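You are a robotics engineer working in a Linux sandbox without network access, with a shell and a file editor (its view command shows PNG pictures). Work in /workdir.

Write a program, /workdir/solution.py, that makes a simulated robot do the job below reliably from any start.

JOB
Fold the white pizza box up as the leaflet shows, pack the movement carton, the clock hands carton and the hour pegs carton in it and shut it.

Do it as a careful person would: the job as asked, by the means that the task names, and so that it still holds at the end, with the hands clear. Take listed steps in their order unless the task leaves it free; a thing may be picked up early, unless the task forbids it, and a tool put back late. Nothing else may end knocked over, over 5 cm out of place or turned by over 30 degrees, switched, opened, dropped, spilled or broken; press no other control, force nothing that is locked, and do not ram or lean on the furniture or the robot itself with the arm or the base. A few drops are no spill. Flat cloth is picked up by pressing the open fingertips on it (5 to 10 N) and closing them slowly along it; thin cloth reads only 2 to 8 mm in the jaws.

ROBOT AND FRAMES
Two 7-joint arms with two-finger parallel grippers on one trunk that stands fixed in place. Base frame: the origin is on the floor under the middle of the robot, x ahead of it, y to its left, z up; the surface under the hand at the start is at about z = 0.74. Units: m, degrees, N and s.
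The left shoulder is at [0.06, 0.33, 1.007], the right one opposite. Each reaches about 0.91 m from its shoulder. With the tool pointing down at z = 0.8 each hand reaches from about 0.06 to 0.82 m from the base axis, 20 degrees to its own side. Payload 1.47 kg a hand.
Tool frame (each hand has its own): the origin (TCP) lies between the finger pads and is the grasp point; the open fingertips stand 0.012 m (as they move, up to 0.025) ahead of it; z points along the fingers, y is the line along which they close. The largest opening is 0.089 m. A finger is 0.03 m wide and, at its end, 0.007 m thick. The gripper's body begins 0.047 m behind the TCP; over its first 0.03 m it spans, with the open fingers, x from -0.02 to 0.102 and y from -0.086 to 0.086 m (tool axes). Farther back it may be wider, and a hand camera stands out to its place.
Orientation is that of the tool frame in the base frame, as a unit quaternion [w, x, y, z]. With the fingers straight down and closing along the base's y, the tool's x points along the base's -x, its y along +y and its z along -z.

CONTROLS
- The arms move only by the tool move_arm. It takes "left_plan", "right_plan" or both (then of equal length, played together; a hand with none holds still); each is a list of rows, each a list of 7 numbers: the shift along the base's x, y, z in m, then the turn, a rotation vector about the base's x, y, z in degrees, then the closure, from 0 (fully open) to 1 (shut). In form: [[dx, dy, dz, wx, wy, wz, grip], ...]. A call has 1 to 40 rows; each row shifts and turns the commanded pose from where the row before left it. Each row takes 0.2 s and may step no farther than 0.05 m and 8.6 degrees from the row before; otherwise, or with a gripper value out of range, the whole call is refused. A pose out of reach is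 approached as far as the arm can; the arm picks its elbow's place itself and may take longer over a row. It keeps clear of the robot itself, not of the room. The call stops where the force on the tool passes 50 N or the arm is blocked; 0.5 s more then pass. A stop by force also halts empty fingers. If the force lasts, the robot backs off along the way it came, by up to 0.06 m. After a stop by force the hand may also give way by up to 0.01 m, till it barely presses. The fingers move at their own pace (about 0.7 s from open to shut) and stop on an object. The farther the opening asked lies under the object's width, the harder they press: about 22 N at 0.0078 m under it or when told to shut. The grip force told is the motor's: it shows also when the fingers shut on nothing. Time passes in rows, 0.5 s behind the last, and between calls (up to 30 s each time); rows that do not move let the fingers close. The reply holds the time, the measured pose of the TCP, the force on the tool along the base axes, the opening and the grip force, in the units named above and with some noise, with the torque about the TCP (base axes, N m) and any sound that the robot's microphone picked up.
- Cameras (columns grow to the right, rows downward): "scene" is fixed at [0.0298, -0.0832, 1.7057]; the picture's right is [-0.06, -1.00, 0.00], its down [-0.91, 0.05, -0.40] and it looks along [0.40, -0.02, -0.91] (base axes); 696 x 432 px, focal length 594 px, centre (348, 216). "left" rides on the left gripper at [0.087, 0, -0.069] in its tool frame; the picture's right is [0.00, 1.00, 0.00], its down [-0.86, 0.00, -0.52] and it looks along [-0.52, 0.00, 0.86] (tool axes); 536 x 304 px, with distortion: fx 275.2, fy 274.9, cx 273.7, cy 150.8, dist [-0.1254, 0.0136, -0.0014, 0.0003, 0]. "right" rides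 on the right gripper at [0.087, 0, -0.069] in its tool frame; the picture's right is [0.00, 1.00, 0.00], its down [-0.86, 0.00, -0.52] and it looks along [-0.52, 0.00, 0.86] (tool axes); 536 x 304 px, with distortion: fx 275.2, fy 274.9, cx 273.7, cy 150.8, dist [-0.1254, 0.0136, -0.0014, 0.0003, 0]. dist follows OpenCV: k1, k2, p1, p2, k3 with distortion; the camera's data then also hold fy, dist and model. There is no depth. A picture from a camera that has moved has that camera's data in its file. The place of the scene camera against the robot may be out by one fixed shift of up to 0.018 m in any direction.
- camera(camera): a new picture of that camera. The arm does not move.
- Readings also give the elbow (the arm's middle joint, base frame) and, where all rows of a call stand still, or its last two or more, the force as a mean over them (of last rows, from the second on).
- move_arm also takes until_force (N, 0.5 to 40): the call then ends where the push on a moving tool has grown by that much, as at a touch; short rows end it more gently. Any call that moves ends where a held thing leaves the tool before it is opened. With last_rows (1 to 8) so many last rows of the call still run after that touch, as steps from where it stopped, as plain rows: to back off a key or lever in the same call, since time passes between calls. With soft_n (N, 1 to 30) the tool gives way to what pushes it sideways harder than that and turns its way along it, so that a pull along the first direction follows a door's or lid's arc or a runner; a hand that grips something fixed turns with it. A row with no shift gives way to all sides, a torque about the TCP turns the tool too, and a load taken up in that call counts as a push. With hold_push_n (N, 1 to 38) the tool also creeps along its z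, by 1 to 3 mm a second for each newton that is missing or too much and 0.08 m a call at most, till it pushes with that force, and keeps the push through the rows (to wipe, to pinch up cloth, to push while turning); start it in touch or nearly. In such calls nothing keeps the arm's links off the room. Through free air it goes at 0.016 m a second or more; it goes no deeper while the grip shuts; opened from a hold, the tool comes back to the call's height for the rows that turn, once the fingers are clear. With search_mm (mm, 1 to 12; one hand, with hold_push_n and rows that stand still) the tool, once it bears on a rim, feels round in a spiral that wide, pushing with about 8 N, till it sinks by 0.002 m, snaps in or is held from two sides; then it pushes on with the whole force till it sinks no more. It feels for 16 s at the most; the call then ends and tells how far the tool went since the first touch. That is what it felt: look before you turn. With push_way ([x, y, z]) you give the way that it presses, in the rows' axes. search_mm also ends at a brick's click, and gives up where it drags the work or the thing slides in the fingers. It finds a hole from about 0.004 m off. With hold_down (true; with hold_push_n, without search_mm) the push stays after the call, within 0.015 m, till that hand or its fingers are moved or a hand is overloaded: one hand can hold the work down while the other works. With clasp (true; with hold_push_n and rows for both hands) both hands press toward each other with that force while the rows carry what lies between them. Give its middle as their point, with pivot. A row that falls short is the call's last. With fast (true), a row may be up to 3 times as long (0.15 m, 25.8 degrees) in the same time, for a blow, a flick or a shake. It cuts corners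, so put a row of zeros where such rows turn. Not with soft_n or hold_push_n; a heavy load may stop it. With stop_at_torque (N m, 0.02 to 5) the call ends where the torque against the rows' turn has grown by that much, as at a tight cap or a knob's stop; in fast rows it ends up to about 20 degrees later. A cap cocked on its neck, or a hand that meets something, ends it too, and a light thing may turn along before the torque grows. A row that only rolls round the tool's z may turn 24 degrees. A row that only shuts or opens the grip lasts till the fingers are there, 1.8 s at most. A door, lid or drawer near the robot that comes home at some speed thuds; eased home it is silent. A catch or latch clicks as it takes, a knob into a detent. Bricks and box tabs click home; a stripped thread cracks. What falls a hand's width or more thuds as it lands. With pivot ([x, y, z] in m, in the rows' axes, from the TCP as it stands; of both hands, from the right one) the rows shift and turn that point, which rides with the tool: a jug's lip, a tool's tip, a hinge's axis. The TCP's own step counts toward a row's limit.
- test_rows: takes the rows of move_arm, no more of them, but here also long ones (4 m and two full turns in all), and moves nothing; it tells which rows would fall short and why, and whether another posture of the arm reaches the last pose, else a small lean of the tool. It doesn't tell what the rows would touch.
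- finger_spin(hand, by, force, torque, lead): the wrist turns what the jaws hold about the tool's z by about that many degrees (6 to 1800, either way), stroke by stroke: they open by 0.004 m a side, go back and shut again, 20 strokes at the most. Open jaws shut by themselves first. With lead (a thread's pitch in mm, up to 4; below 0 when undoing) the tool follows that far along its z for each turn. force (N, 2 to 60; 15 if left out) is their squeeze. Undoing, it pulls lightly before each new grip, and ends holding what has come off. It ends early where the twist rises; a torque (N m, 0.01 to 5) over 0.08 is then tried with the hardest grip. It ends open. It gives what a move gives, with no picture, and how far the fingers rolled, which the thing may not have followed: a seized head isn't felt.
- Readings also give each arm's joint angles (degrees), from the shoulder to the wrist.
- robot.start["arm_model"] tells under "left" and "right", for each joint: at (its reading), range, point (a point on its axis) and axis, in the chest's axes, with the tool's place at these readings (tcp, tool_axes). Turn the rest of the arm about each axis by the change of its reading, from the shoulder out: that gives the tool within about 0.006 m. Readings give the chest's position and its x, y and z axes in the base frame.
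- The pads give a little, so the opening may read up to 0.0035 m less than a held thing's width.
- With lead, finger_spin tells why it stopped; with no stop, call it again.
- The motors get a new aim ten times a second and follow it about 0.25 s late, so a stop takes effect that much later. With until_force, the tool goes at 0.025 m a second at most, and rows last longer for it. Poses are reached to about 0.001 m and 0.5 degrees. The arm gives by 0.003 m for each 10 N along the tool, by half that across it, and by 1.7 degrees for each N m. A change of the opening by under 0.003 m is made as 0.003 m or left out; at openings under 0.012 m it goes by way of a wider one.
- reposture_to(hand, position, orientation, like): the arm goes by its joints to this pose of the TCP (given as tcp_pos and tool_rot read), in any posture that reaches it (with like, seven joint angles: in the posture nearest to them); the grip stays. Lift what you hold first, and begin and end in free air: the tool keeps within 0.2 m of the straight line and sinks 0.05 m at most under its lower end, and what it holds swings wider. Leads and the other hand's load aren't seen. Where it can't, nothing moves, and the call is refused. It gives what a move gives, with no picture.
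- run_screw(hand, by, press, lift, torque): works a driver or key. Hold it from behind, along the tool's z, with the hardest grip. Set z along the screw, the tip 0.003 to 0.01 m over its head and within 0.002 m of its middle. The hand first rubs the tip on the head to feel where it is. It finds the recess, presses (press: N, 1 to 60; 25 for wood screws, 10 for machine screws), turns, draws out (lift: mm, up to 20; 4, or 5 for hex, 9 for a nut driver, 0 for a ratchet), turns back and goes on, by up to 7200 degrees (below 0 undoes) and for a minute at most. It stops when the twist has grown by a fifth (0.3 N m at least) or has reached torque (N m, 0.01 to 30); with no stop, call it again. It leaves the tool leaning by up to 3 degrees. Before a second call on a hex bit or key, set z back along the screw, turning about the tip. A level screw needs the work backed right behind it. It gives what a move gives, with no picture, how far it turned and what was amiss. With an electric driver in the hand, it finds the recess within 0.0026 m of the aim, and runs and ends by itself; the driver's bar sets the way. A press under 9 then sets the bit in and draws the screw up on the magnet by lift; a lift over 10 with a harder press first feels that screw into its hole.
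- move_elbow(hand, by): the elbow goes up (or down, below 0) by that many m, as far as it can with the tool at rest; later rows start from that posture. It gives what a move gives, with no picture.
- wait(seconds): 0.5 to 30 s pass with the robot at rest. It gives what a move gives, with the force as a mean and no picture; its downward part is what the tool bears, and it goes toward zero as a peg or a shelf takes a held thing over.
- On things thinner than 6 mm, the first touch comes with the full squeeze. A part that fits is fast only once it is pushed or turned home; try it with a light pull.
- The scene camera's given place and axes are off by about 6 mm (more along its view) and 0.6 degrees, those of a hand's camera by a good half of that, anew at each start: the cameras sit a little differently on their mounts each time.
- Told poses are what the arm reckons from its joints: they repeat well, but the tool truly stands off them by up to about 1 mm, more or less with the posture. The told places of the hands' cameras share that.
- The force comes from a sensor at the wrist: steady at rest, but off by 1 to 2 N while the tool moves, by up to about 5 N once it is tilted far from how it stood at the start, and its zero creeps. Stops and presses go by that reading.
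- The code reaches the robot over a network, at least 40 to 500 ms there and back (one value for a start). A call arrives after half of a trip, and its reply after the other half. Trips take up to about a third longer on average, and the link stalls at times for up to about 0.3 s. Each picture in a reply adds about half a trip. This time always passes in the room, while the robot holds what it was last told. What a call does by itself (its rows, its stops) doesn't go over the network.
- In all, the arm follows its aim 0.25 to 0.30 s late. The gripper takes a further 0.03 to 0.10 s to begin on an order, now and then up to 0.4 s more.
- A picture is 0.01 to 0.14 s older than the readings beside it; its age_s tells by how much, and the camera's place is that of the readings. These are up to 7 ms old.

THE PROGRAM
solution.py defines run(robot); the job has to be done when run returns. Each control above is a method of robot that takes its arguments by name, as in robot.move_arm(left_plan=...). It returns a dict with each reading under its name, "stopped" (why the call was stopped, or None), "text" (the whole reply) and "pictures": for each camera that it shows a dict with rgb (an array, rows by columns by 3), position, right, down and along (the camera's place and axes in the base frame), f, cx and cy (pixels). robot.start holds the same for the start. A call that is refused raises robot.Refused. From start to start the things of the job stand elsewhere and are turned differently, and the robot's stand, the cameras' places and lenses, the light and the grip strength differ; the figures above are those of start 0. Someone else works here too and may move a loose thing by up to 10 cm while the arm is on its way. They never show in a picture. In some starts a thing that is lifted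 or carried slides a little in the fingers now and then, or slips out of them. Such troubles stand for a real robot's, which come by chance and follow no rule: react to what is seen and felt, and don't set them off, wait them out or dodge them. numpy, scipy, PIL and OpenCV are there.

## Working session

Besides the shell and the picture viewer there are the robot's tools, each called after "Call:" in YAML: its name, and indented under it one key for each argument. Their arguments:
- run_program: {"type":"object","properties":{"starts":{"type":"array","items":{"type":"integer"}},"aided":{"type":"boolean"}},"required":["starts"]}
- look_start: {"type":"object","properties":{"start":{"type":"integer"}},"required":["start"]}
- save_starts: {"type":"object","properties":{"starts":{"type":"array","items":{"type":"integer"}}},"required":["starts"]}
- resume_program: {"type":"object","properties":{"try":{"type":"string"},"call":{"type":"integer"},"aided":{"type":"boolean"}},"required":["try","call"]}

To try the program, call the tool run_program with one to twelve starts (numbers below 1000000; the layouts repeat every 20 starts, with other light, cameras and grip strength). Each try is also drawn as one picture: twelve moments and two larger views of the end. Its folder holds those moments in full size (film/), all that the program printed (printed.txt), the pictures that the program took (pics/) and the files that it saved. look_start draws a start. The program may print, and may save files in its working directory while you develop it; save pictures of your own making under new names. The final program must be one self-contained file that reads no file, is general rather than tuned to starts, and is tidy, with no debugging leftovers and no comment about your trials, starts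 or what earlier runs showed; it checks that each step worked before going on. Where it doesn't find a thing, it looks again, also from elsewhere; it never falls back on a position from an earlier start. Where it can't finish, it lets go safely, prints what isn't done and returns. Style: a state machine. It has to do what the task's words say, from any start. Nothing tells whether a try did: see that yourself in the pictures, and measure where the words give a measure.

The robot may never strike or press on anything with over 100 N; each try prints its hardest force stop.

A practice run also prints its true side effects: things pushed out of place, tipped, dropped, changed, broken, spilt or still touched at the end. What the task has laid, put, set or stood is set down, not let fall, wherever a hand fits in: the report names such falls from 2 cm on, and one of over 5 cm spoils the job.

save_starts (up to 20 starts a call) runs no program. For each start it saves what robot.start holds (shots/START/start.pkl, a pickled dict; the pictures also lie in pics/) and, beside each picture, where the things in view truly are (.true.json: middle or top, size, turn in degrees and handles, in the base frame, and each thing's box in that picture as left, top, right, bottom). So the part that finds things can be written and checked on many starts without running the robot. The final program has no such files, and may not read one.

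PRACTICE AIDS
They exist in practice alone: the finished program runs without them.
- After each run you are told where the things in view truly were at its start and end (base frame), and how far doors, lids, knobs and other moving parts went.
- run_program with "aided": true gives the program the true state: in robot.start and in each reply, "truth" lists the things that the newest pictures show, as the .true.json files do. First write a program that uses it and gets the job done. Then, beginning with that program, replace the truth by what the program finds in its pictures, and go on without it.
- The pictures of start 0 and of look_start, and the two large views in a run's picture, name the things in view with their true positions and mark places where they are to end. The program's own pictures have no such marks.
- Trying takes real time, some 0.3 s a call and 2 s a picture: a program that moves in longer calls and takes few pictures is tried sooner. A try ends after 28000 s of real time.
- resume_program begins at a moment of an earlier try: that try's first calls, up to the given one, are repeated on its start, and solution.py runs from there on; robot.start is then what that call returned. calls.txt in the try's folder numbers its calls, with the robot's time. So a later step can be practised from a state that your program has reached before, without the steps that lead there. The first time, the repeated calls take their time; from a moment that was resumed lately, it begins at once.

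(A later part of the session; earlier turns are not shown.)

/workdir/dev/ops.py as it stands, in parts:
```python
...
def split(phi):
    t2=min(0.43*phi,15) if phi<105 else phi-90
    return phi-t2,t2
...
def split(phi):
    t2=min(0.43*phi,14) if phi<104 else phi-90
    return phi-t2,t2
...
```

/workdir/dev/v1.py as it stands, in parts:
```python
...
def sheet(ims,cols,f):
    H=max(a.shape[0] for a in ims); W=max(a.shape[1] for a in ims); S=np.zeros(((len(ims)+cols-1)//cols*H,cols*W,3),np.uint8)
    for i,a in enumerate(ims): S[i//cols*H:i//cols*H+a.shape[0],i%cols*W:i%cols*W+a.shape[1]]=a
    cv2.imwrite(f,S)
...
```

Call:
run_program:
  starts: [200,201,202,205,209,210,211,213,216,219]

```text
start 200: the program ran to its end; ended at 1328 s after 639 calls; force stops 0; side effects: none; picture: runs/106_start200/film.png
truly, at the start (base frame, m): white pizza box middle [0.423, -0.136, 0.741], turned -174.0 degrees; movement carton middle [0.559, 0.179, 0.763], turned 100.0 degrees; white pizza box inside top [0.423, -0.138, 0.743], turned -174.0 degrees; clock hands carton middle [0.475, 0.163, 0.76], turned 100.0 degrees; hour pegs carton middle [0.401, 0.15, 0.761], turned 100.0 degrees; order goods board middle [0.48, 0.164, 0.746], turned 100.0 degrees; white pizza box back wall middle [0.436, -0.252, 0.741], turned to -0.0 degrees (shut 90.0, open 0.0); box folding leaflet middle [0.672, -0.198, 0.873], turned -84.0 degrees; white pizza box left side middle [0.543, -0.123, 0.741], turned to 0.0 degrees (shut 90.0, open 0.0); white pizza box right side middle [0.303, -0.15, 0.741], turned to 0.0 degrees (shut 90.0, open 0.0); white pizza box front wall middle [0.41, -0.021, 0.741], turned to -0.0 degrees (shut 90.0, open 0.0); white pizza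 box inner wall middle [0.404, 0.034, 0.741], turned to 0.0 degrees (shut 90.0, open 0.0); white pizza box left back ear middle [0.556, -0.238, 0.741], turned to 0.0 degrees (shut 90.0, open 0.0); white pizza box right back ear middle [0.316, -0.265, 0.741], turned to 0.0 degrees (shut 90.0, open 0.0); white pizza box wall top middle [0.407, 0.007, 0.741], turned to -0.0 degrees (shut 90.0, open 0.0); white pizza box left front ear middle [0.53, -0.006, 0.741], turned to -0.0 degrees (shut 90.0, open 0.0)
truly, at the end (base frame, m): white pizza box back wall middle [0.35, -0.349, 0.766], turned to 87.5 degrees (shut 90.0, open 0.0); white pizza box left back ear middle [0.42, -0.346, 0.766], turned to 89.4 degrees (shut 90.0, open 0.0); green cloth middle [0.482, 0.429, 0.757], its own corners [[0.441, 0.544, 0.741], [0.47, 0.453, 0.74], [0.598, 0.333, 0.741], [0.417, 0.393, 0.741]], 25% lying open; white pizza box lid middle [0.351, -0.264, 0.789], turned to 93.2 degrees (shut 90.0, open 0.0); white pizza box right lid wing middle [0.26, -0.26, 0.77], turned to 94.6 degrees (shut 90.0, open 0.0); white pizza box right side middle [0.254, -0.256, 0.766], turned to 90.0 degrees (shut 90.0, open 0.0); white pizza box left lid wing middle [0.441, -0.261, 0.77], turned to 97.2 degrees (shut 90.0, open 0.0); white pizza box left side middle [0.448, -0.257, 0.766], turned to 89.6 degrees (shut 90.0, open 0.0); white pizza box wall top middle [0.352, -0.168, 0.79], turned to 93.6 degrees (shut 90.0, open 0.0); white pizza box lid flap middle [0.351, -0.176, 0.768], turned to 86.4 degrees (shut 90.0, open 0.0); white pizza box inner wall middle [0.351, -0.172, 0.766], turned to 85.5 degrees (shut 90.0, open 0.0); white pizza box front wall middle [0.352, -0.165, 0.766], turned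 to 89.4 degrees (shut 90.0, open 0.0); order goods board middle [0.48, 0.164, 0.746], turned 100.0 degrees
truly, parts that move: white pizza box back wall turns from 90 (shut) to 0 (open) degrees: -0 at the start, -0.1 to 90.5 on the way, 87.5 at the end; white pizza box left side turns from 90 (shut) to 0 (open) degrees: 0 at the start, 0 to 147.3 on the way, 89.6 at the end; white pizza box right side turns from 90 (shut) to 0 (open) degrees: 0 at the start, 0 to 152 on the way, 90 at the end; white pizza box front wall turns from 90 (shut) to 0 (open) degrees: -0 at the start, -0.1 to 90.6 on the way, 89.4 at the end; white pizza box inner wall turns from 90 (shut) to 0 (open) degrees: 0 at the start, -0.1 to 110.6 on the way, 85.5 at the end; white pizza box left back ear turns from 90 (shut) to 0 (open) degrees: 0 at the start, -31.1 to 153.7 on the way, 89.4 at the end; white pizza box right back ear turns from 90 (shut) to 0 (open) degrees: 0 at the start, -51.2 to 154 on the way, 89.4 at the end; white pizza box wall top turns from 90 (shut) to 0 (open) degrees: -0 at the start, -0 to 96.7 on the way, 93.6 at the end
fold and lock the front wall: the edge slipped off the finger
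The box is folded, packed and shut.

start 201: the program ran to its end; ended at 990 s after 500 calls; force stops 0; side effects: none; picture: runs/106_start201/film.png
truly, at the start (base frame, m): white pizza box middle [0.459, -0.158, 0.741], turned 178.0 degrees; movement carton middle [0.408, 0.162, 0.763], turned -103.0 degrees; white pizza box inside top [0.459, -0.159, 0.743], turned 178.0 degrees; clock hands carton middle [0.491, 0.143, 0.76], turned -103.0 degrees; hour pegs carton middle [0.564, 0.125, 0.761], turned -103.0 degrees; order goods board middle [0.486, 0.144, 0.746], turned -103.0 degrees; green cloth middle [0.532, 0.429, 0.757], its own corners [[0.491, 0.544, 0.741], [0.52, 0.453, 0.74], [0.648, 0.333, 0.741], [0.467, 0.393, 0.741]], 25% lying open; white pizza box right side middle [0.338, -0.154, 0.741], turned to 0.0 degrees (shut 90.0, open 0.0); white pizza box front wall middle [0.462, -0.041, 0.741], turned to -0.0 degrees (shut 90.0, open 0.0); white pizza box back wall middle [0.456, -0.274, 0.741], turned to -0.0 degrees (shut 90.0, open 0.0); white pizza box inner wall middle [0.464, 0.014, 0.741], turned to 0.0 degrees (shut 90.0, open 0.0); white pizza box left side middle [0.58, -0.161, 0.741], turned to 0.0 degrees (shut 90.0, open 0.0); white pizza box wall top middle [0.463, -0.013, 0.741], turned to -0.0 degrees (shut 90.0, open 0.0); white pizza box right back ear middle [0.335, -0.27, 0.741], turned to 0.0 degrees (shut 90.0, open 0.0); white pizza box right front ear middle [0.342, -0.037, 0.741], turned to -0.0 degrees (shut 90.0, open 0.0); white pizza box left back ear middle [0.577, -0.276, 0.741], turned to 0.0 degrees (shut 90.0, open 0.0)
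truly, at the end (base frame, m): green cloth middle [0.532, 0.429, 0.757], its own corners [[0.491, 0.544, 0.741], [0.52, 0.453, 0.74], [0.648, 0.333, 0.741], [0.467, 0.393, 0.741]], 25% lying open; white pizza box back wall middle [0.463, -0.245, 0.766], turned to 87.5 degrees (shut 90.0, open 0.0); white pizza box left back ear middle [0.531, -0.261, 0.766], turned to 89.4 degrees (shut 90.0, open 0.0); white pizza box lid middle [0.488, -0.163, 0.789], turned to 93.2 degrees (shut 90.0, open 0.0); white pizza box right lid wing middle [0.403, -0.134, 0.77], turned to 96.3 degrees (shut 90.0, open 0.0); white pizza box right side middle [0.397, -0.128, 0.766], turned to 89.7 degrees (shut 90.0, open 0.0)
truly, parts that move: white pizza box right side turns from 90 (shut) to 0 (open) degrees: 0 at the start, 0 to 149.9 on the way, 89.7 at the end; white pizza box front wall turns from 90 (shut) to 0 (open) degrees: -0 at the start, -0 to 90.5 on the way, 89.4 at the end; white pizza box back wall turns from 90 (shut) to 0 (open) degrees: -0 at the start, -0.1 to 90.5 on the way, 87.5 at the end; white pizza box inner wall turns from 90 (shut) to 0 (open) degrees: 0 at the start, 0 to 110.5 on the way, 86.2 at the end; white pizza box left side turns from 90 (shut) to 0 (open) degrees: 0 at the start, 0 to 145.1 on the way, 89.5 at the end; white pizza box wall top turns from 90 (shut) to 0 (open) degrees: -0 at the start, -0 to 97.5 on the way, 92.9 at the end; white pizza box right back ear turns from 90 (shut) to 0 (open) degrees: 0 at the start, -42.7 to 152.2 on the way, 89.4 at the end; white pizza box right front ear turns from 90 (shut) to 0 (open) degrees: -0 at the start, -42.8 to 151.8 on the way, 89.6 at the end
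The box is folded, packed and shut.

start 202: the program ran to its end; ended at 1072 s after 559 calls; force stops 0; side effects: none; picture: runs/106_start202/film.png
truly, at the start (base frame, m): white pizza box middle [0.492, -0.262, 0.741], turned -178.0 degrees; movement carton middle [0.473, 0.001, 0.763], turned 9.0 degrees; white pizza box inside top [0.492, -0.263, 0.743], turned -178.0 degrees; clock hands carton middle [0.459, 0.085, 0.76], turned 9.0 degrees; hour pegs carton middle [0.447, 0.159, 0.761], turned 9.0 degrees; white pizza box right side middle [0.371, -0.266, 0.741], turned to 0.0 degrees (shut 90.0, open 0.0); white pizza box right back ear middle [0.375, -0.381, 0.741], turned to 0.0 degrees (shut 90.0, open 0.0); order goods board middle [0.46, 0.08, 0.746], turned 9.0 degrees; white pizza box back wall middle [0.496, -0.378, 0.741], turned to -0.0 degrees (shut 90.0, open 0.0); white pizza box right front ear middle [0.367, -0.148, 0.741], turned to -0.0 degrees (shut 90.0, open 0.0); white pizza box right lid wing middle [0.389, -0.496, 0.741], turned to 0.0 degrees (shut 90.0, open 0.0); white pizza box front wall middle [0.488, -0.145, 0.741], turned to -0.0 degrees (shut 90.0, open 0.0); white pizza box lid middle [0.5, -0.489, 0.741], turned to 0.0 degrees (shut 90.0, open 0.0); white pizza box wall top middle [0.487, -0.118, 0.741], turned to -0.0 degrees (shut 90.0, open 0.0); white pizza box inner wall middle [0.486, -0.09, 0.741], turned to 0.0 degrees (shut 90.0, open 0.0); white pizza box left side middle [0.613, -0.258, 0.741], turned to 0.0 degrees (shut 90.0, open 0.0)
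truly, at the end (base frame, m): white pizza box middle [0.419, -0.193, 0.741], turned -172.0 degrees; white pizza box back wall middle [0.432, -0.284, 0.766], turned to 87.4 degrees (shut 90.0, open 0.0); white pizza box left back ear middle [0.5, -0.271, 0.766], turned to 89.4 degrees (shut 90.0, open 0.0); white pizza box right lid wing middle [0.331, -0.208, 0.772], turned to 96.2 degrees (shut 90.0, open 0.0); white pizza box right side middle [0.324, -0.206, 0.766], turned to 90.1 degrees (shut 90.0, open 0.0); white pizza box lid middle [0.42, -0.2, 0.791], turned to 92.2 degrees (shut 90.0, open 0.0); green cloth middle [0.582, 0.329, 0.757], its own corners [[0.541, 0.444, 0.741], [0.57, 0.353, 0.74], [0.698, 0.233, 0.741], [0.517, 0.293, 0.741]], 25% lying open; white pizza box left lid wing middle [0.509, -0.184, 0.772], turned to 96.9 degrees (shut 90.0, open 0.0); white pizza box left side middle [0.515, -0.179, 0.766], turned to 89.6 degrees (shut 90.0, open 0.0); white pizza box wall top middle [0.407, -0.105, 0.79], turned to 93.7 degrees (shut 90.0, open 0.0); white pizza box lid flap middle [0.408, -0.113, 0.772], turned to 87.4 degrees (shut 90.0, open 0.0)
truly, parts that move: white pizza box right side turns from 90 (shut) to 0 (open) degrees: 0 at the start, 0 to 146.8 on the way, 90.1 at the end; white pizza box right back ear turns from 90 (shut) to 0 (open) degrees: 0 at the start, -28.9 to 152 on the way, 89.4 at the end; white pizza box back wall turns from 90 (shut) to 0 (open) degrees: -0 at the start, -0.4 to 90.5 on the way, 87.4 at the end; white pizza box right front ear turns from 90 (shut) to 0 (open) degrees: -0 at the start, -28.9 to 148.6 on the way, 89.6 at the end; white pizza box right lid wing turns from 90 (shut) to 0 (open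) degrees: 0 at the start, 0 to 165.5 on the way, 96.2 at the end; white pizza box front wall turns from 90 (shut) to 0 (open) degrees: -0 at the start, -0 to 90.6 on the way, 89.4 at the end; white pizza box lid turns from 90 (shut) to 0 (open) degrees: 0 at the start, 0 to 92.2 on the way, 92.2 at the end; white pizza box wall top turns from 90 (shut) to 0 (open) degrees: -0 at the start, -0 to 97.1 on the way, 93.7 at the end
The box is folded, packed and shut.

start 205: the program ran to its end; ended at 986 s after 513 calls; force stops 0; side effects: none; picture: runs/106_start205/film.png
truly, at the start (base frame, m): white pizza box middle [0.429, -0.137, 0.741], turned 153.0 degrees; movement carton middle [0.353, 0.182, 0.763], turned -95.0 degrees; white pizza box inside top [0.429, -0.138, 0.743], turned 153.0 degrees; clock hands carton middle [0.437, 0.175, 0.76], turned -95.0 degrees; hour pegs carton middle [0.512, 0.168, 0.761], turned -95.0 degrees; order goods board middle [0.433, 0.175, 0.746], turned -95.0 degrees; white pizza box front wall middle [0.483, -0.033, 0.741], turned to -0.0 degrees (shut 90.0, open 0.0); white pizza box left side middle [0.537, -0.192, 0.741], turned to 0.0 degrees (shut 90.0, open 0.0); white pizza box back wall middle [0.376, -0.24, 0.741], turned to -0.0 degrees (shut 90.0, open 0.0); white pizza box right side middle [0.322, -0.081, 0.741], turned to 0.0 degrees (shut 90.0, open 0.0); white pizza box wall top middle [0.495, -0.008, 0.741], turned to -0.0 degrees (shut 90.0, open 0.0); white pizza box left front ear middle [0.591, -0.087, 0.741], turned to -0.0 degrees (shut 90.0, open 0.0); white pizza box inner wall middle [0.508, 0.016, 0.741], turned to 0.0 degrees (shut 90.0, open 0.0); white pizza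 box left back ear middle [0.484, -0.295, 0.741], turned to 0.0 degrees (shut 90.0, open 0.0); white pizza box right front ear middle [0.376, 0.023, 0.741], turned to -0.0 degrees (shut 90.0, open 0.0); white pizza box right back ear middle [0.269, -0.184, 0.741], turned to 0.0 degrees (shut 90.0, open 0.0)
truly, at the end (base frame, m): white pizza box middle [0.461, -0.113, 0.741], turned 179.0 degrees; white pizza box back wall middle [0.459, -0.206, 0.766], turned to 87.4 degrees (shut 90.0, open 0.0); order goods board middle [0.433, 0.175, 0.746], turned -95.0 degrees; white pizza box left back ear middle [0.529, -0.203, 0.766], turned to 89.4 degrees (shut 90.0, open 0.0); white pizza box right lid wing middle [0.371, -0.115, 0.771], turned to 95.2 degrees (shut 90.0, open 0.0); white pizza box lid middle [0.461, -0.12, 0.791], turned to 92.5 degrees (shut 90.0, open 0.0); white pizza box right side middle [0.364, -0.111, 0.766], turned to 89.6 degrees (shut 90.0, open 0.0)
truly, parts that move: white pizza box front wall turns from 90 (shut) to 0 (open) degrees: -0 at the start, -0 to 90.7 on the way, 89.4 at the end; white pizza box left side turns from 90 (shut) to 0 (open) degrees: 0 at the start, 0 to 147.4 on the way, 89.7 at the end; white pizza box back wall turns from 90 (shut) to 0 (open) degrees: -0 at the start, -0.1 to 90.5 on the way, 87.4 at the end; white pizza box right side turns from 90 (shut) to 0 (open) degrees: 0 at the start, 0 to 145.8 on the way, 89.6 at the end; white pizza box wall top turns from 90 (shut) to 0 (open) degrees: -0 at the start, -0 to 97.4 on the way, 93.4 at the end; white pizza box left front ear turns from 90 (shut) to 0 (open) degrees: -0 at the start, -31.1 to 151 on the way, 89.6 at the end; white pizza box inner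 wall turns from 90 (shut) to 0 (open) degrees: 0 at the start, 0 to 109.8 on the way, 85.8 at the end; white pizza box left back ear turns from 90 (shut) to 0 (open) degrees: 0 at the start, -31 to 153.8 on the way, 89.4 at the end
pack the first carton: the fingers did not get down beside the movement carton
The box is folded, packed and shut.

start 209: the program ran to its end; ended at 1070 s after 555 calls; force stops 0; side effects: none; picture: runs/106_start209/film.png
truly, at the start (base frame, m): white pizza box middle [0.546, -0.247, 0.741], turned 152.0 degrees; movement carton middle [0.65, 0.045, 0.763], turned 78.0 degrees; white pizza box inside top [0.545, -0.249, 0.743], turned 152.0 degrees; clock hands carton middle [0.567, 0.063, 0.76], turned 78.0 degrees; hour pegs carton middle [0.494, 0.078, 0.761], turned 78.0 degrees; order goods board middle [0.572, 0.062, 0.746], turned 78.0 degrees; white pizza box right side middle [0.439, -0.19, 0.741], turned to 0.0 degrees (shut 90.0, open 0.0); white pizza box right back ear middle [0.384, -0.292, 0.741], turned to 0.0 degrees (shut 90.0, open 0.0); white pizza box right front ear middle [0.495, -0.087, 0.741], turned to -0.0 degrees (shut 90.0, open 0.0); white pizza box back wall middle [0.491, -0.35, 0.741], turned to -0.0 degrees (shut 90.0, open 0.0); white pizza box front wall middle [0.601, -0.145, 0.741], turned to -0.0 degrees (shut 90.0, open 0.0); white pizza box right lid wing middle [0.339, -0.398, 0.741], turned to 0.0 degrees (shut 90.0, open 0.0); white pizza box wall top middle [0.614, -0.121, 0.741], turned to -0.0 degrees (shut 90.0, open 0.0); green cloth middle [0.632, 0.33, 0.757], its own corners [[0.591, 0.444, 0.741], [0.62, 0.353, 0.74], [0.748, 0.233, 0.741],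 [0.567, 0.293, 0.741]], 25% lying open; white pizza box inner wall middle [0.627, -0.096, 0.741], turned to 0.0 degrees (shut 90.0, open 0.0); white pizza box lid middle [0.438, -0.447, 0.741], turned to -0.0 degrees (shut 90.0, open 0.0)
truly, at the end (base frame, m): white pizza box middle [0.446, -0.175, 0.741], turned -172.0 degrees; white pizza box inside top [0.446, -0.177, 0.743], turned -172.0 degrees; white pizza box back wall middle [0.458, -0.267, 0.766], turned to 87.5 degrees (shut 90.0, open 0.0); white pizza box right lid wing middle [0.357, -0.191, 0.771], turned to 96.8 degrees (shut 90.0, open 0.0); white pizza box right side middle [0.35, -0.188, 0.766], turned to 89.8 degrees (shut 90.0, open 0.0); white pizza box left back ear middle [0.526, -0.254, 0.766], turned to 89.4 degrees (shut 90.0, open 0.0); white pizza box lid middle [0.447, -0.182, 0.79], turned to 92.8 degrees (shut 90.0, open 0.0); green cloth middle [0.632, 0.33, 0.757], its own corners [[0.591, 0.444, 0.741], [0.62, 0.353, 0.74], [0.748, 0.233, 0.741], [0.567, 0.293, 0.741]], 25% lying open; white pizza box left lid wing middle [0.535, -0.167, 0.771], turned to 96.5 degrees (shut 90.0, open 0.0)
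truly, parts that move: white pizza box right side turns from 90 (shut) to 0 (open) degrees: 0 at the start, 0 to 149.4 on the way, 89.8 at the end; white pizza box right back ear turns from 90 (shut) to 0 (open) degrees: 0 at the start, -39.5 to 152.9 on the way, 89.4 at the end; white pizza box right front ear turns from 90 (shut) to 0 (open) degrees: -0 at the start, -39.5 to 151.2 on the way, 89.6 at the end; white pizza box back wall turns from 90 (shut) to 0 (open) degrees: -0 at the start, -0.1 to 90.5 on the way, 87.5 at the end; white pizza box front wall turns from 90 (shut) to 0 (open) degrees: -0 at the start, -0 to 90.5 on the way, 89.4 at the end; white pizza box right lid wing turns from 90 (shut) to 0 (open) degrees: 0 at the start, 0 to 166.6 on the way, 96.8 at the end; white pizza box wall top turns from 90 (shut) to 0 (open) degrees: -0 at the start, -0 to 95.4 on the way, 90.3 at the end; white pizza box inner wall turns from 90 (shut) to 0 (open) degrees: 0 at the start, 0 to 110.3 on the way, 88.8 at the end
pack the first carton: the fingers did not get down beside the movement carton
pack the third carton: stopped in row 5 (right hand): the held thing left the tool; the commanded pose is now the measured one
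The box is folded, packed and shut.

start 210: the program ran to its end; ended at 1099 s after 603 calls; force stops 0; side effects: none; picture: runs/106_start210/film.png
truly, at the start (base frame, m): white pizza box middle [0.416, -0.118, 0.741], turned 169.0 degrees; movement carton middle [0.329, 0.129, 0.763], turned -77.0 degrees; white pizza box inside top [0.416, -0.119, 0.743], turned 169.0 degrees; clock hands carton middle [0.412, 0.148, 0.76], turned -77.0 degrees; hour pegs carton middle [0.485, 0.166, 0.761], turned -77.0 degrees; order goods board middle [0.407, 0.147, 0.746], turned -77.0 degrees; white pizza box back wall middle [0.395, -0.232, 0.741], turned to -0.0 degrees (shut 90.0, open 0.0); white pizza box left back ear middle [0.514, -0.254, 0.741], turned to 0.0 degrees (shut 90.0, open 0.0); white pizza box left side middle [0.535, -0.14, 0.741], turned to 0.0 degrees (shut 90.0, open 0.0); white pizza box right back ear middle [0.276, -0.209, 0.741], turned to 0.0 degrees (shut 90.0, open 0.0); white pizza box right side middle [0.297, -0.095, 0.741], turned to 0.0 degrees (shut 90.0, open 0.0); white pizza box inner wall middle [0.448, 0.051, 0.741], turned to -0.0 degrees (shut 90.0, open 0.0); box folding leaflet middle [0.686, -0.278, 0.873], turned -92.0 degrees; white pizza box lid middle [0.374, -0.341, 0.741], turned to 0.0 degrees (shut 90.0, open 0.0); white pizza box front wall middle [0.438, -0.003, 0.741], turned to -0.0 degrees (shut 90.0, open 0.0); white pizza box wall top middle [0.443, 0.024, 0.741], turned to -0.0 degrees (shut 90.0, open 0.0)
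truly, at the end (base frame, m): white pizza box middle [0.348, -0.255, 0.741], turned 180.0 degrees; white pizza box back wall middle [0.347, -0.347, 0.766], turned to 87.5 degrees (shut 90.0, open 0.0); white pizza box left back ear middle [0.417, -0.343, 0.766], turned to 89.4 degrees (shut 90.0, open 0.0); white pizza box lid middle [0.348, -0.262, 0.789], turned to 93.2 degrees (shut 90.0, open 0.0); white pizza box right lid wing middle [0.258, -0.258, 0.77], turned to 95.4 degrees (shut 90.0, open 0.0); white pizza box right side middle [0.251, -0.254, 0.766], turned to 90.1 degrees (shut 90.0, open 0.0); white pizza box left lid wing middle [0.437, -0.259, 0.77], turned to 97.3 degrees (shut 90.0, open 0.0); white pizza box left side middle [0.444, -0.255, 0.766], turned to 89.8 degrees (shut 90.0, open 0.0); white pizza box wall top middle [0.348, -0.166, 0.79], turned to 94.6 degrees (shut 90.0, open 0.0); white pizza box lid flap middle [0.348, -0.174, 0.768], turned to 86.4 degrees (shut 90.0, open 0.0); white pizza box inner wall middle [0.348, -0.17, 0.766], turned to 84.5 degrees (shut 90.0, open 0.0); white pizza box front wall middle [0.348, -0.163, 0.766], turned to 89.4 degrees (shut 90.0, open 0.0); order goods board middle [0.407, 0.147, 0.746], turned -77.0 degrees; box folding leaflet middle [0.686, -0.278, 0.873], turned -92.0 degrees
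truly, parts that move: white pizza box back wall turns from 90 (shut) to 0 (open) degrees: -0 at the start, -0.3 to 90.5 on the way, 87.5 at the end; white pizza box left back ear turns from 90 (shut) to 0 (open) degrees: 0 at the start, -40.5 to 153.3 on the way, 89.4 at the end; white pizza box left side turns from 90 (shut) to 0 (open) degrees: 0 at the start, 0 to 149.4 on the way, 89.8 at the end; white pizza box right back ear turns from 90 (shut) to 0 (open) degrees: 0 at the start, -67.8 to 154 on the way, 89.4 at the end; white pizza box right side turns from 90 (shut) to 0 (open) degrees: 0 at the start, 0 to 157.4 on the way, 90.1 at the end; white pizza box inner wall turns from 90 (shut) to 0 (open) degrees: -0 at the start, -0 to 110.1 on the way, 84.5 at the end; white pizza box lid turns from 90 (shut) to 0 (open) degrees: 0 at the start, -0.1 to 93.2 on the way, 93.2 at the end; white pizza box front wall turns from 90 (shut) to 0 (open) degrees: -0 at the start, -0 to 90.6 on the way, 89.4 at the end
The box is folded, packed and shut.

start 211: the program ran to its end; ended at 1006 s after 524 calls; force stops 0; side effects: none; picture: runs/106_start211/film.png
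truly, at the start (base frame, m): white pizza box middle [0.477, -0.269, 0.741], turned 162.0 degrees; movement carton middle [0.593, 0.138, 0.763], turned 88.0 degrees; white pizza box inside top [0.476, -0.271, 0.743], turned 162.0 degrees; clock hands carton middle [0.508, 0.14, 0.76], turned 88.0 degrees; hour pegs carton middle [0.433, 0.142, 0.761], turned 88.0 degrees; white pizza box back wall middle [0.44, -0.38, 0.741], turned to -0.0 degrees (shut 90.0, open 0.0); white pizza box right side middle [0.362, -0.231, 0.741], turned to 0.0 degrees (shut 90.0, open 0.0); white pizza box front wall middle [0.513, -0.159, 0.741], turned to -0.0 degrees (shut 90.0, open 0.0); white pizza box left side middle [0.592, -0.307, 0.741], turned to 0.0 degrees (shut 90.0, open 0.0); order goods board middle [0.513, 0.14, 0.746], turned 88.0 degrees; white pizza box wall top middle [0.522, -0.132, 0.741], turned to -0.0 degrees (shut 90.0, open 0.0); white pizza box right back ear middle [0.326, -0.341, 0.741], turned to 0.0 degrees (shut 90.0, open 0.0); white pizza box left back ear middle [0.556, -0.417, 0.741], turned to 0.0 degrees (shut 90.0, open 0.0); white pizza box right front ear middle [0.398, -0.12, 0.741], turned to -0.0 degrees (shut 90.0, open 0.0); white pizza box left front ear middle [0.628, -0.195, 0.741], turned to -0.0 degrees (shut 90.0, open 0.0); white pizza box inner wall middle [0.53, -0.106, 0.741], turned to 0.0 degrees (shut 90.0, open 0.0)
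truly, at the end (base frame, m): white pizza box middle [0.475, -0.155, 0.741], turned -172.0 degrees; green cloth middle [0.582, 0.379, 0.757], its own corners [[0.541, 0.494, 0.741], [0.57, 0.403, 0.74], [0.698, 0.283, 0.741], [0.517, 0.343, 0.741]], 25% lying open; white pizza box back wall middle [0.488, -0.247, 0.766], turned to 87.5 degrees (shut 90.0, open 0.0); white pizza box right lid wing middle [0.387, -0.171, 0.771], turned to 96.7 degrees (shut 90.0, open 0.0); white pizza box right side middle [0.38, -0.168, 0.766], turned to 90.2 degrees (shut 90.0, open 0.0); white pizza box left back ear middle [0.556, -0.233, 0.766], turned to 89.4 degrees (shut 90.0, open 0.0); white pizza box lid middle [0.476, -0.162, 0.79], turned to 92.9 degrees (shut 90.0, open 0.0)
truly, parts that move: white pizza box back wall turns from 90 (shut) to 0 (open) degrees: -0 at the start, -0.1 to 90.5 on the way, 87.5 at the end; white pizza box right side turns from 90 (shut) to 0 (open) degrees: 0 at the start, 0 to 149.8 on the way, 90.2 at the end; white pizza box front wall turns from 90 (shut) to 0 (open) degrees: -0 at the start, -0 to 90.5 on the way, 89.4 at the end; white pizza box left side turns from 90 (shut) to 0 (open) degrees: 0 at the start, 0 to 147.4 on the way, 89.6 at the end; white pizza box wall top turns from 90 (shut) to 0 (open) degrees: -0 at the start, -0 to 96.6 on the way, 93.2 at the end; white pizza box right back ear turns from 90 (shut) to 0 (open) degrees: 0 at the start, -42.4 to 153.5 on the way, 89.4 at the end; white pizza box left back ear turns from 90 (shut) to 0 (open) degrees: 0 at the start, -29.6 to 150.4 on the way, 89.4 at the end; white pizza box right front ear turns from 90 (shut) to 0 (open) degrees: -0 at the start, -42.4 to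 151 on the way, 89.6 at the end
The box is folded, packed and shut.

start 213: the program ran to its end; ended at 1012 s after 547 calls; force stops 0; side effects: none; picture: runs/106_start213/film.png
truly, at the start (base frame, m): white pizza box middle [0.504, -0.232, 0.741], turned -179.0 degrees; movement carton middle [0.56, 0.075, 0.763], turned 81.0 degrees; white pizza box inside top [0.504, -0.233, 0.743], turned -179.0 degrees; clock hands carton middle [0.476, 0.089, 0.76], turned 81.0 degrees; hour pegs carton middle [0.402, 0.101, 0.761], turned 81.0 degrees; white pizza box right side middle [0.382, -0.234, 0.741], turned to 0.0 degrees (shut 90.0, open 0.0); white pizza box back wall middle [0.506, -0.348, 0.741], turned to -0.0 degrees (shut 90.0, open 0.0); white pizza box right back ear middle [0.385, -0.35, 0.741], turned to 0.0 degrees (shut 90.0, open 0.0); white pizza box front wall middle [0.501, -0.115, 0.741], turned to -0.0 degrees (shut 90.0, open 0.0); white pizza box left side middle [0.625, -0.229, 0.741], turned to 0.0 degrees (shut 90.0, open 0.0); white pizza box right front ear middle [0.38, -0.117, 0.741], turned to -0.0 degrees (shut 90.0, open 0.0); white pizza box left back ear middle [0.627, -0.345, 0.741], turned to 0.0 degrees (shut 90.0, open 0.0); white pizza box lid middle [0.509, -0.459, 0.741], turned to 0.0 degrees (shut 90.0, open 0.0); white pizza box wall top middle [0.5, -0.088, 0.741], turned to -0.0 degrees (shut 90.0, open 0.0); white pizza box right lid wing middle [0.398, -0.465, 0.741], turned to 0.0 degrees (shut 90.0, open 0.0); white pizza box inner wall middle [0.5, -0.06, 0.741], turned to 0.0 degrees (shut 90.0, open 0.0)
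truly, at the end (base frame, m): white pizza box middle [0.46, -0.194, 0.741], turned 179.0 degrees; white pizza box back wall middle [0.458, -0.286, 0.766], turned to 87.5 degrees (shut 90.0, open 0.0); white pizza box left back ear middle [0.527, -0.284, 0.766], turned to 89.4 degrees (shut 90.0, open 0.0); white pizza box right lid wing middle [0.369, -0.196, 0.77], turned to 96.0 degrees (shut 90.0, open 0.0); white pizza box right side middle [0.364, -0.192, 0.766], turned to 91.1 degrees (shut 90.0, open 0.0); white pizza box lid middle [0.459, -0.201, 0.79], turned to 93.1 degrees (shut 90.0, open 0.0); green cloth middle [0.582, 0.329, 0.757], its own corners [[0.541, 0.444, 0.741], [0.57, 0.353, 0.74], [0.698, 0.233, 0.741], [0.517, 0.293, 0.741]], 25% lying open; white pizza box left lid wing middle [0.549, -0.2, 0.771], turned to 96.9 degrees (shut 90.0, open 0.0); white pizza box left side middle [0.556, -0.196, 0.766], turned to 89.3 degrees (shut 90.0, open 0.0)
truly, parts that move: white pizza box right side turns from 90 (shut) to 0 (open) degrees: 0 at the start, 0 to 148.4 on the way, 91.1 at the end; white pizza box back wall turns from 90 (shut) to 0 (open) degrees: -0 at the start, -0.1 to 90.5 on the way, 87.5 at the end; white pizza box right back ear turns from 90 (shut) to 0 (open) degrees: 0 at the start, -35.9 to 154.1 on the way, 89.5 at the end; white pizza box front wall turns from 90 (shut) to 0 (open) degrees: -0 at the start, -0 to 90.8 on the way, 89.4 at the end; white pizza box left side turns from 90 (shut) to 0 (open) degrees: 0 at the start, 0 to 146 on the way, 89.3 at the end; white pizza box right front ear turns from 90 (shut) to 0 (open) degrees: -0 at the start, -36 to 149.6 on the way, 89.6 at the end; white pizza box left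 back ear turns from 90 (shut) to 0 (open) degrees: 0 at the start, -27.5 to 150.8 on the way, 89.4 at the end; white pizza box lid turns from 90 (shut) to 0 (open) degrees: 0 at the start, 0 to 93.1 on the way, 93.1 at the end
The box is folded, packed and shut.

start 216: the program ran to its end; ended at 1083 s after 525 calls; force stops 0; side effects: none; picture: runs/106_start216/film.png
truly, at the start (base frame, m): white pizza box middle [0.485, -0.228, 0.741], turned 163.0 degrees; movement carton middle [0.592, 0.081, 0.763], turned 86.0 degrees; white pizza box inside top [0.484, -0.23, 0.743], turned 163.0 degrees; clock hands carton middle [0.508, 0.088, 0.76], turned 86.0 degrees; hour pegs carton middle [0.433, 0.093, 0.761], turned 86.0 degrees; white pizza box front wall middle [0.518, -0.117, 0.741], turned to -0.0 degrees (shut 90.0, open 0.0); white pizza box right side middle [0.369, -0.193, 0.741], turned to 0.0 degrees (shut 90.0, open 0.0); white pizza box left side middle [0.601, -0.264, 0.741], turned to 0.0 degrees (shut 90.0, open 0.0); white pizza box back wall middle [0.451, -0.34, 0.741], turned to -0.0 degrees (shut 90.0, open 0.0); white pizza box wall top middle [0.527, -0.09, 0.741], turned to -0.0 degrees (shut 90.0, open 0.0); white pizza box right front ear middle [0.403, -0.081, 0.741], turned to -0.0 degrees (shut 90.0, open 0.0); white pizza box inner wall middle [0.534, -0.064, 0.741], turned to 0.0 degrees (shut 90.0, open 0.0); white pizza box left front ear middle [0.635, -0.151, 0.741], turned to -0.0 degrees (shut 90.0, open 0.0); white pizza box right back ear middle [0.335, -0.304, 0.741], turned to 0.0 degrees (shut 90.0, open 0.0); white pizza box left back ear middle [0.567, -0.374, 0.741], turned to 0.0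 degrees (shut 90.0, open 0.0); order goods board middle [0.513, 0.087, 0.746], turned 86.0 degrees
truly, at the end (base frame, m): white pizza box middle [0.458, -0.191, 0.741], turned 180.0 degrees; white pizza box back wall middle [0.458, -0.283, 0.766], turned to 87.5 degrees (shut 90.0, open 0.0); green cloth middle [0.582, 0.379, 0.757], its own corners [[0.541, 0.494, 0.741], [0.57, 0.403, 0.74], [0.698, 0.283, 0.741], [0.517, 0.343, 0.741]], 25% lying open; white pizza box left back ear middle [0.527, -0.28, 0.766], turned to 89.4 degrees (shut 90.0, open 0.0); white pizza box right lid wing middle [0.368, -0.194, 0.771], turned to 96.3 degrees (shut 90.0, open 0.0); white pizza box right side middle [0.362, -0.19, 0.766], turned to 89.7 degrees (shut 90.0, open 0.0); white pizza box lid middle [0.458, -0.198, 0.79], turned to 93.1 degrees (shut 90.0, open 0.0); white pizza box left lid wing middle [0.55, -0.195, 0.77], turned to 90.1 degrees (shut 90.0, open 0.0); white pizza box left side middle [0.555, -0.191, 0.766], turned to 89.6 degrees (shut 90.0, open 0.0)
truly, parts that move: white pizza box front wall turns from 90 (shut) to 0 (open) degrees: -0 at the start, -0 to 90.8 on the way, 89.4 at the end; white pizza box right side turns from 90 (shut) to 0 (open) degrees: 0 at the start, 0 to 147.1 on the way, 89.7 at the end; white pizza box left side turns from 90 (shut) to 0 (open) degrees: 0 at the start, 0 to 145.8 on the way, 89.6 at the end; white pizza box back wall turns from 90 (shut) to 0 (open) degrees: -0 at the start, -0.2 to 90.5 on the way, 87.5 at the end; white pizza box wall top turns from 90 (shut) to 0 (open) degrees: -0 at the start, -0 to 97.2 on the way, 93.7 at the end; white pizza box right front ear turns from 90 (shut) to 0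 (open) degrees: -0 at the start, -30.2 to 148.8 on the way, 89.6 at the end; white pizza box inner wall turns from 90 (shut) to 0 (open) degrees: 0 at the start, -0.1 to 110.2 on the way, 85.4 at the end; white pizza box left front ear turns from 90 (shut) to 0 (open) degrees: -0 at the start, -27.4 to 148.3 on the way, 89.6 at the end
fold and lock the front wall: the edge slipped off the finger
The box is folded, packed and shut.

start 219: the program ran to its end; ended at 1110 s after 520 calls; force stops 0; side effects: none; picture: runs/106_start219/film.png
truly, at the start (base frame, m): white pizza box middle [0.515, -0.295, 0.741], turned -167.0 degrees; movement carton middle [0.62, 0.063, 0.763], turned 107.0 degrees; white pizza box inside top [0.515, -0.297, 0.743], turned -167.0 degrees; clock hands carton middle [0.538, 0.039, 0.76], turned 107.0 degrees; hour pegs carton middle [0.466, 0.017, 0.761], turned 107.0 degrees; white pizza box right front ear middle [0.371, -0.207, 0.741], turned to -0.0 degrees (shut 90.0, open 0.0); white pizza box right side middle [0.396, -0.322, 0.741], turned to 0.0 degrees (shut 90.0, open 0.0); order goods board middle [0.543, 0.04, 0.746], turned 107.0 degrees; white pizza box front wall middle [0.489, -0.182, 0.741], turned to -0.0 degrees (shut 90.0, open 0.0); white pizza box wall top middle [0.483, -0.155, 0.741], turned to -0.0 degrees (shut 90.0, open 0.0); white pizza box inner wall middle [0.477, -0.128, 0.741], turned to 0.0 degrees (shut 90.0, open 0.0); white pizza box right back ear middle [0.422, -0.435, 0.741], turned to 0.0 degrees (shut 90.0, open 0.0); white pizza box back wall middle [0.54, -0.409, 0.741], turned to -0.0 degrees (shut 90.0, open 0.0); white pizza box left front ear middle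 [0.607, -0.154, 0.741], turned to -0.0 degrees (shut 90.0, open 0.0); white pizza box left side middle [0.633, -0.269, 0.741], turned to 0.0 degrees (shut 90.0, open 0.0)
truly, at the end (base frame, m): white pizza box middle [0.429, -0.196, 0.741], turned -172.0 degrees; white pizza box back wall middle [0.442, -0.288, 0.766], turned to 87.5 degrees (shut 90.0, open 0.0); white pizza box right lid wing middle [0.34, -0.213, 0.771], turned to 95.2 degrees (shut 90.0, open 0.0); white pizza box left back ear middle [0.51, -0.274, 0.766], turned to 89.4 degrees (shut 90.0, open 0.0); white pizza box right side middle [0.333, -0.21, 0.766], turned to 89.8 degrees (shut 90.0, open 0.0); white pizza box lid middle [0.43, -0.203, 0.79], turned to 92.8 degrees (shut 90.0, open 0.0); white pizza box left lid wing middle [0.519, -0.188, 0.771], turned to 96.2 degrees (shut 90.0, open 0.0); white pizza box left side middle [0.525, -0.183, 0.766], turned to 89.3 degrees (shut 90.0, open 0.0); white pizza box wall top middle [0.417, -0.109, 0.791], turned to 90.1 degrees (shut 90.0, open 0.0); white pizza box lid flap middle [0.418, -0.117, 0.769], turned to 86.8 degrees (shut 90.0, open 0.0)
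truly, parts that move: white pizza box right front ear turns from 90 (shut) to 0 (open) degrees: -0 at the start, -32.4 to 149.5 on the way, 89.6 at the end; white pizza box right side turns from 90 (shut) to 0 (open) degrees: 0 at the start, 0 to 147.6 on the way, 89.8 at the end; white pizza box front wall turns from 90 (shut) to 0 (open) degrees: -0 at the start, -0 to 90.5 on the way, 89.4 at the end; white pizza box wall top turns from 90 (shut) to 0 (open) degrees: -0 at the start, -0 to 97.1 on the way, 90.1 at the end; white pizza box inner wall turns from 90 (shut) to 0 (open) degrees: 0 at the start, 0 to 110.2 on the way, 89 at the end; white pizza box right back ear turns from 90 (shut) to 0 (open) degrees: 0 at the start, -32.3 to 153.5 on the way, 89.4 at the end; white pizza box back wall turns from 90 (shut) to 0 (open) degrees: -0 at the start, -0.2 to 90.5 on the way, 87.5 at the end; white pizza box left front ear turns from 90 (shut) to 0 (open) degrees: -0 at the start, -28.1 to 145.5 on the way, 89.6 at the end
The box is folded, packed and shut.
```

```bash
cd /workdir; ls runs/106_start200/film; cat > dev/sheet.py <<'E'
import sys,glob,re,json,numpy as np
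from PIL import Image,ImageDraw
# per run: the last hand picture that looks into the open packed box, and the last picture of all
runs=sorted(glob.glob(f'runs/{sys.argv[1]}*')); tiles=[]
for r in runs:
    pics=sorted(glob.glob(r+'/pics/*.png'),key=lambda p:int(re.search(r'/(\d+)_',p[len(r):])[1]))
    left=[p for p in pics if 'left' in p]
    row=[]
    for p in (left[-5],left[-1]):
        im=Image.open(p).convert('RGB').resize((402,228)); ImageDraw.Draw(im).text((4,4),r[-8:]+' '+p.split('/')[-1],fill=(255,0,0)); row.append(im)
    tiles+=row
W=4; H=-(-len(tiles)//W); S=Image.new('RGB',(402*W,228*H))
for i,t in enumerate(tiles): S.paste(t,(402*(i%W),228*(i//W)))
S.save('v/sheet.png')
E
python3 dev/sheet.py 106
```

```text
00_0s.png
01_42s.png
02_82s.png
03_151s.png
04_228s.png
05_318s.png
06_447s.png
07_618s.png
08_809s.png
09_1002s.png
10_1171s.png
11_1328s.png
```

View /workdir/v/sheet.png

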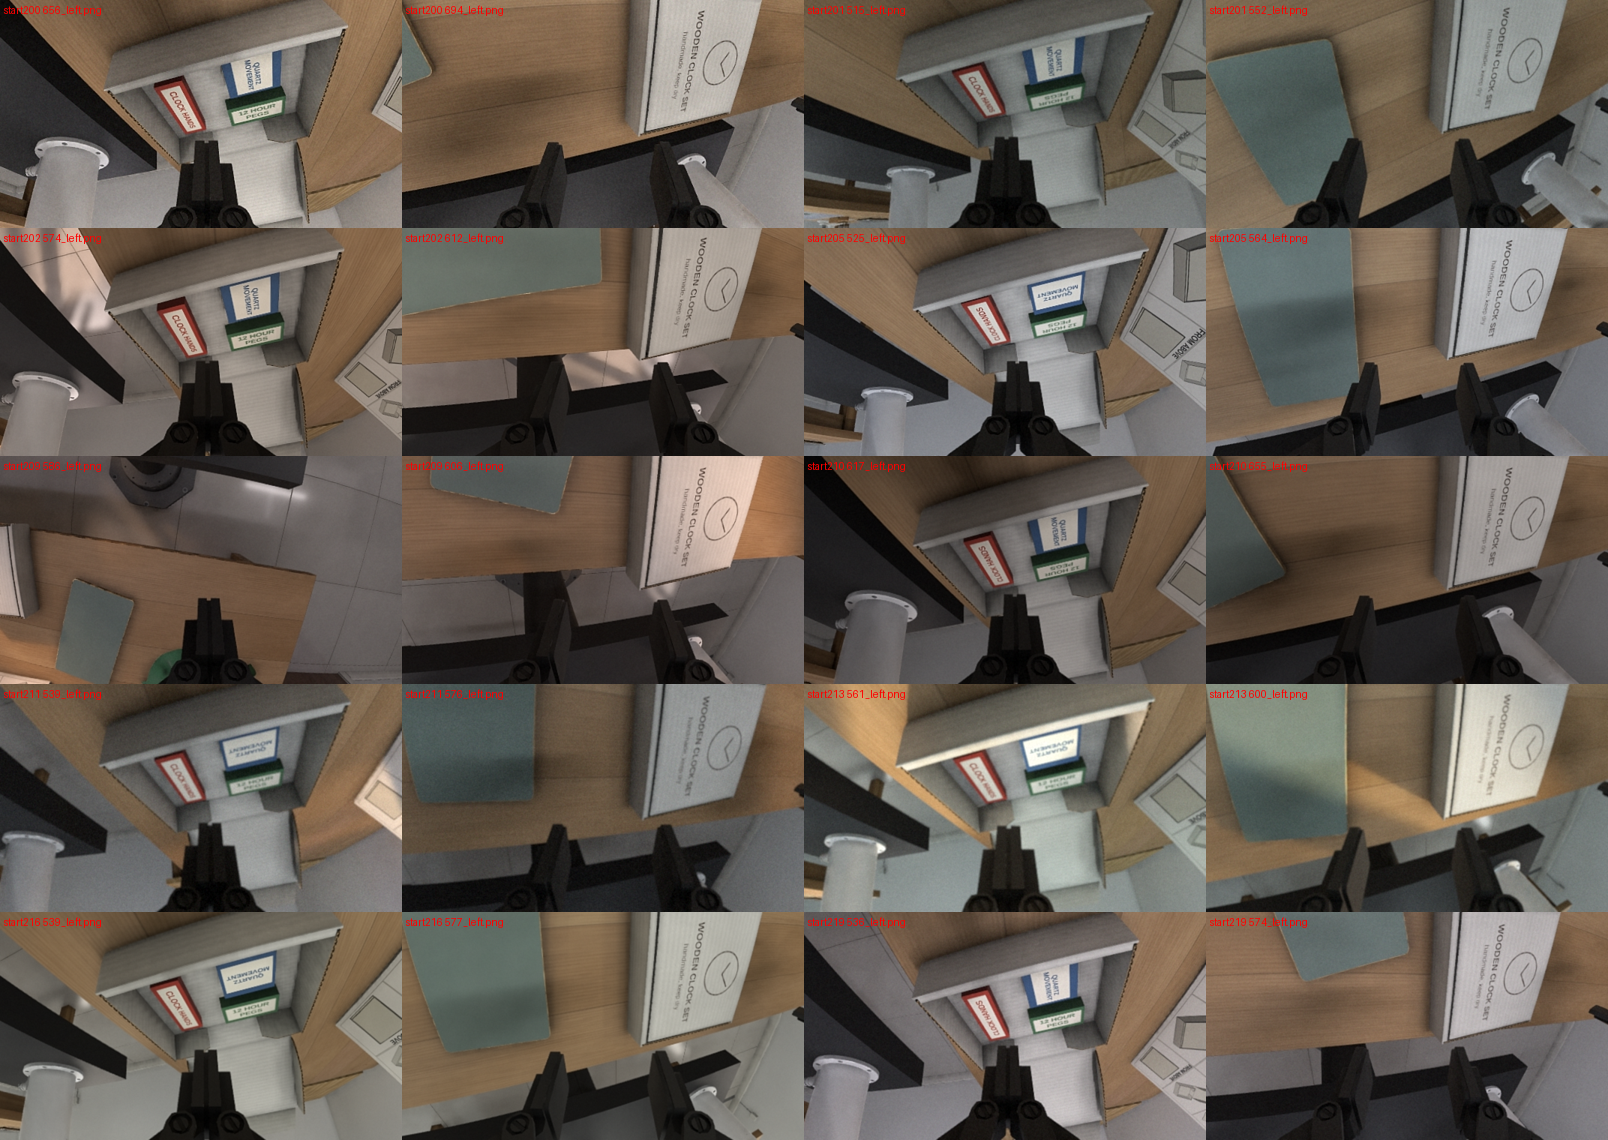

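```bash
cd /workdir; ls runs/106_start209/pics/*.png | tail -22 | xargs -n1 basename | tr '\n' ' '; python3 - <<'E'
import glob,re
from PIL import Image,ImageDraw
r='runs/106_start209'
pics=sorted(glob.glob(r+'/pics/*.png'),key=lambda p:int(re.search(r'/(\d+)_',p[len(r):])[1]))[-20:-4]
S=Image.new('RGB',(402*4,228*4))
for i,p in enumerate(pics):
    im=Image.open(p).convert('RGB').resize((402,228)); ImageDraw.Draw(im).text((4,4),p.split('/')[-1],fill=(255,0,0)); S.paste(im,(402*(i%4),228*(i//4)))
S.save('v/a.png')
E
cat runs/106_start209/printed.txt
```

```text
504_right.png 508_left.png 509_right.png 517_right.png 526_right.png 531_left.png 539_left.png 543_left.png 544_right.png 551_right.png 558_left.png 570_left.png 579_left.png 581_left.png 586_left.png 587_right.png 591_left.png 592_right.png 596_left.png 597_right.png 604_left.png 606_left.png pack the first carton: the fingers did not get down beside the movement carton
pack the third carton: stopped in row 5 (right hand): the held thing left the tool; the commanded pose is now the measured one
The box is folded, packed and shut.
```

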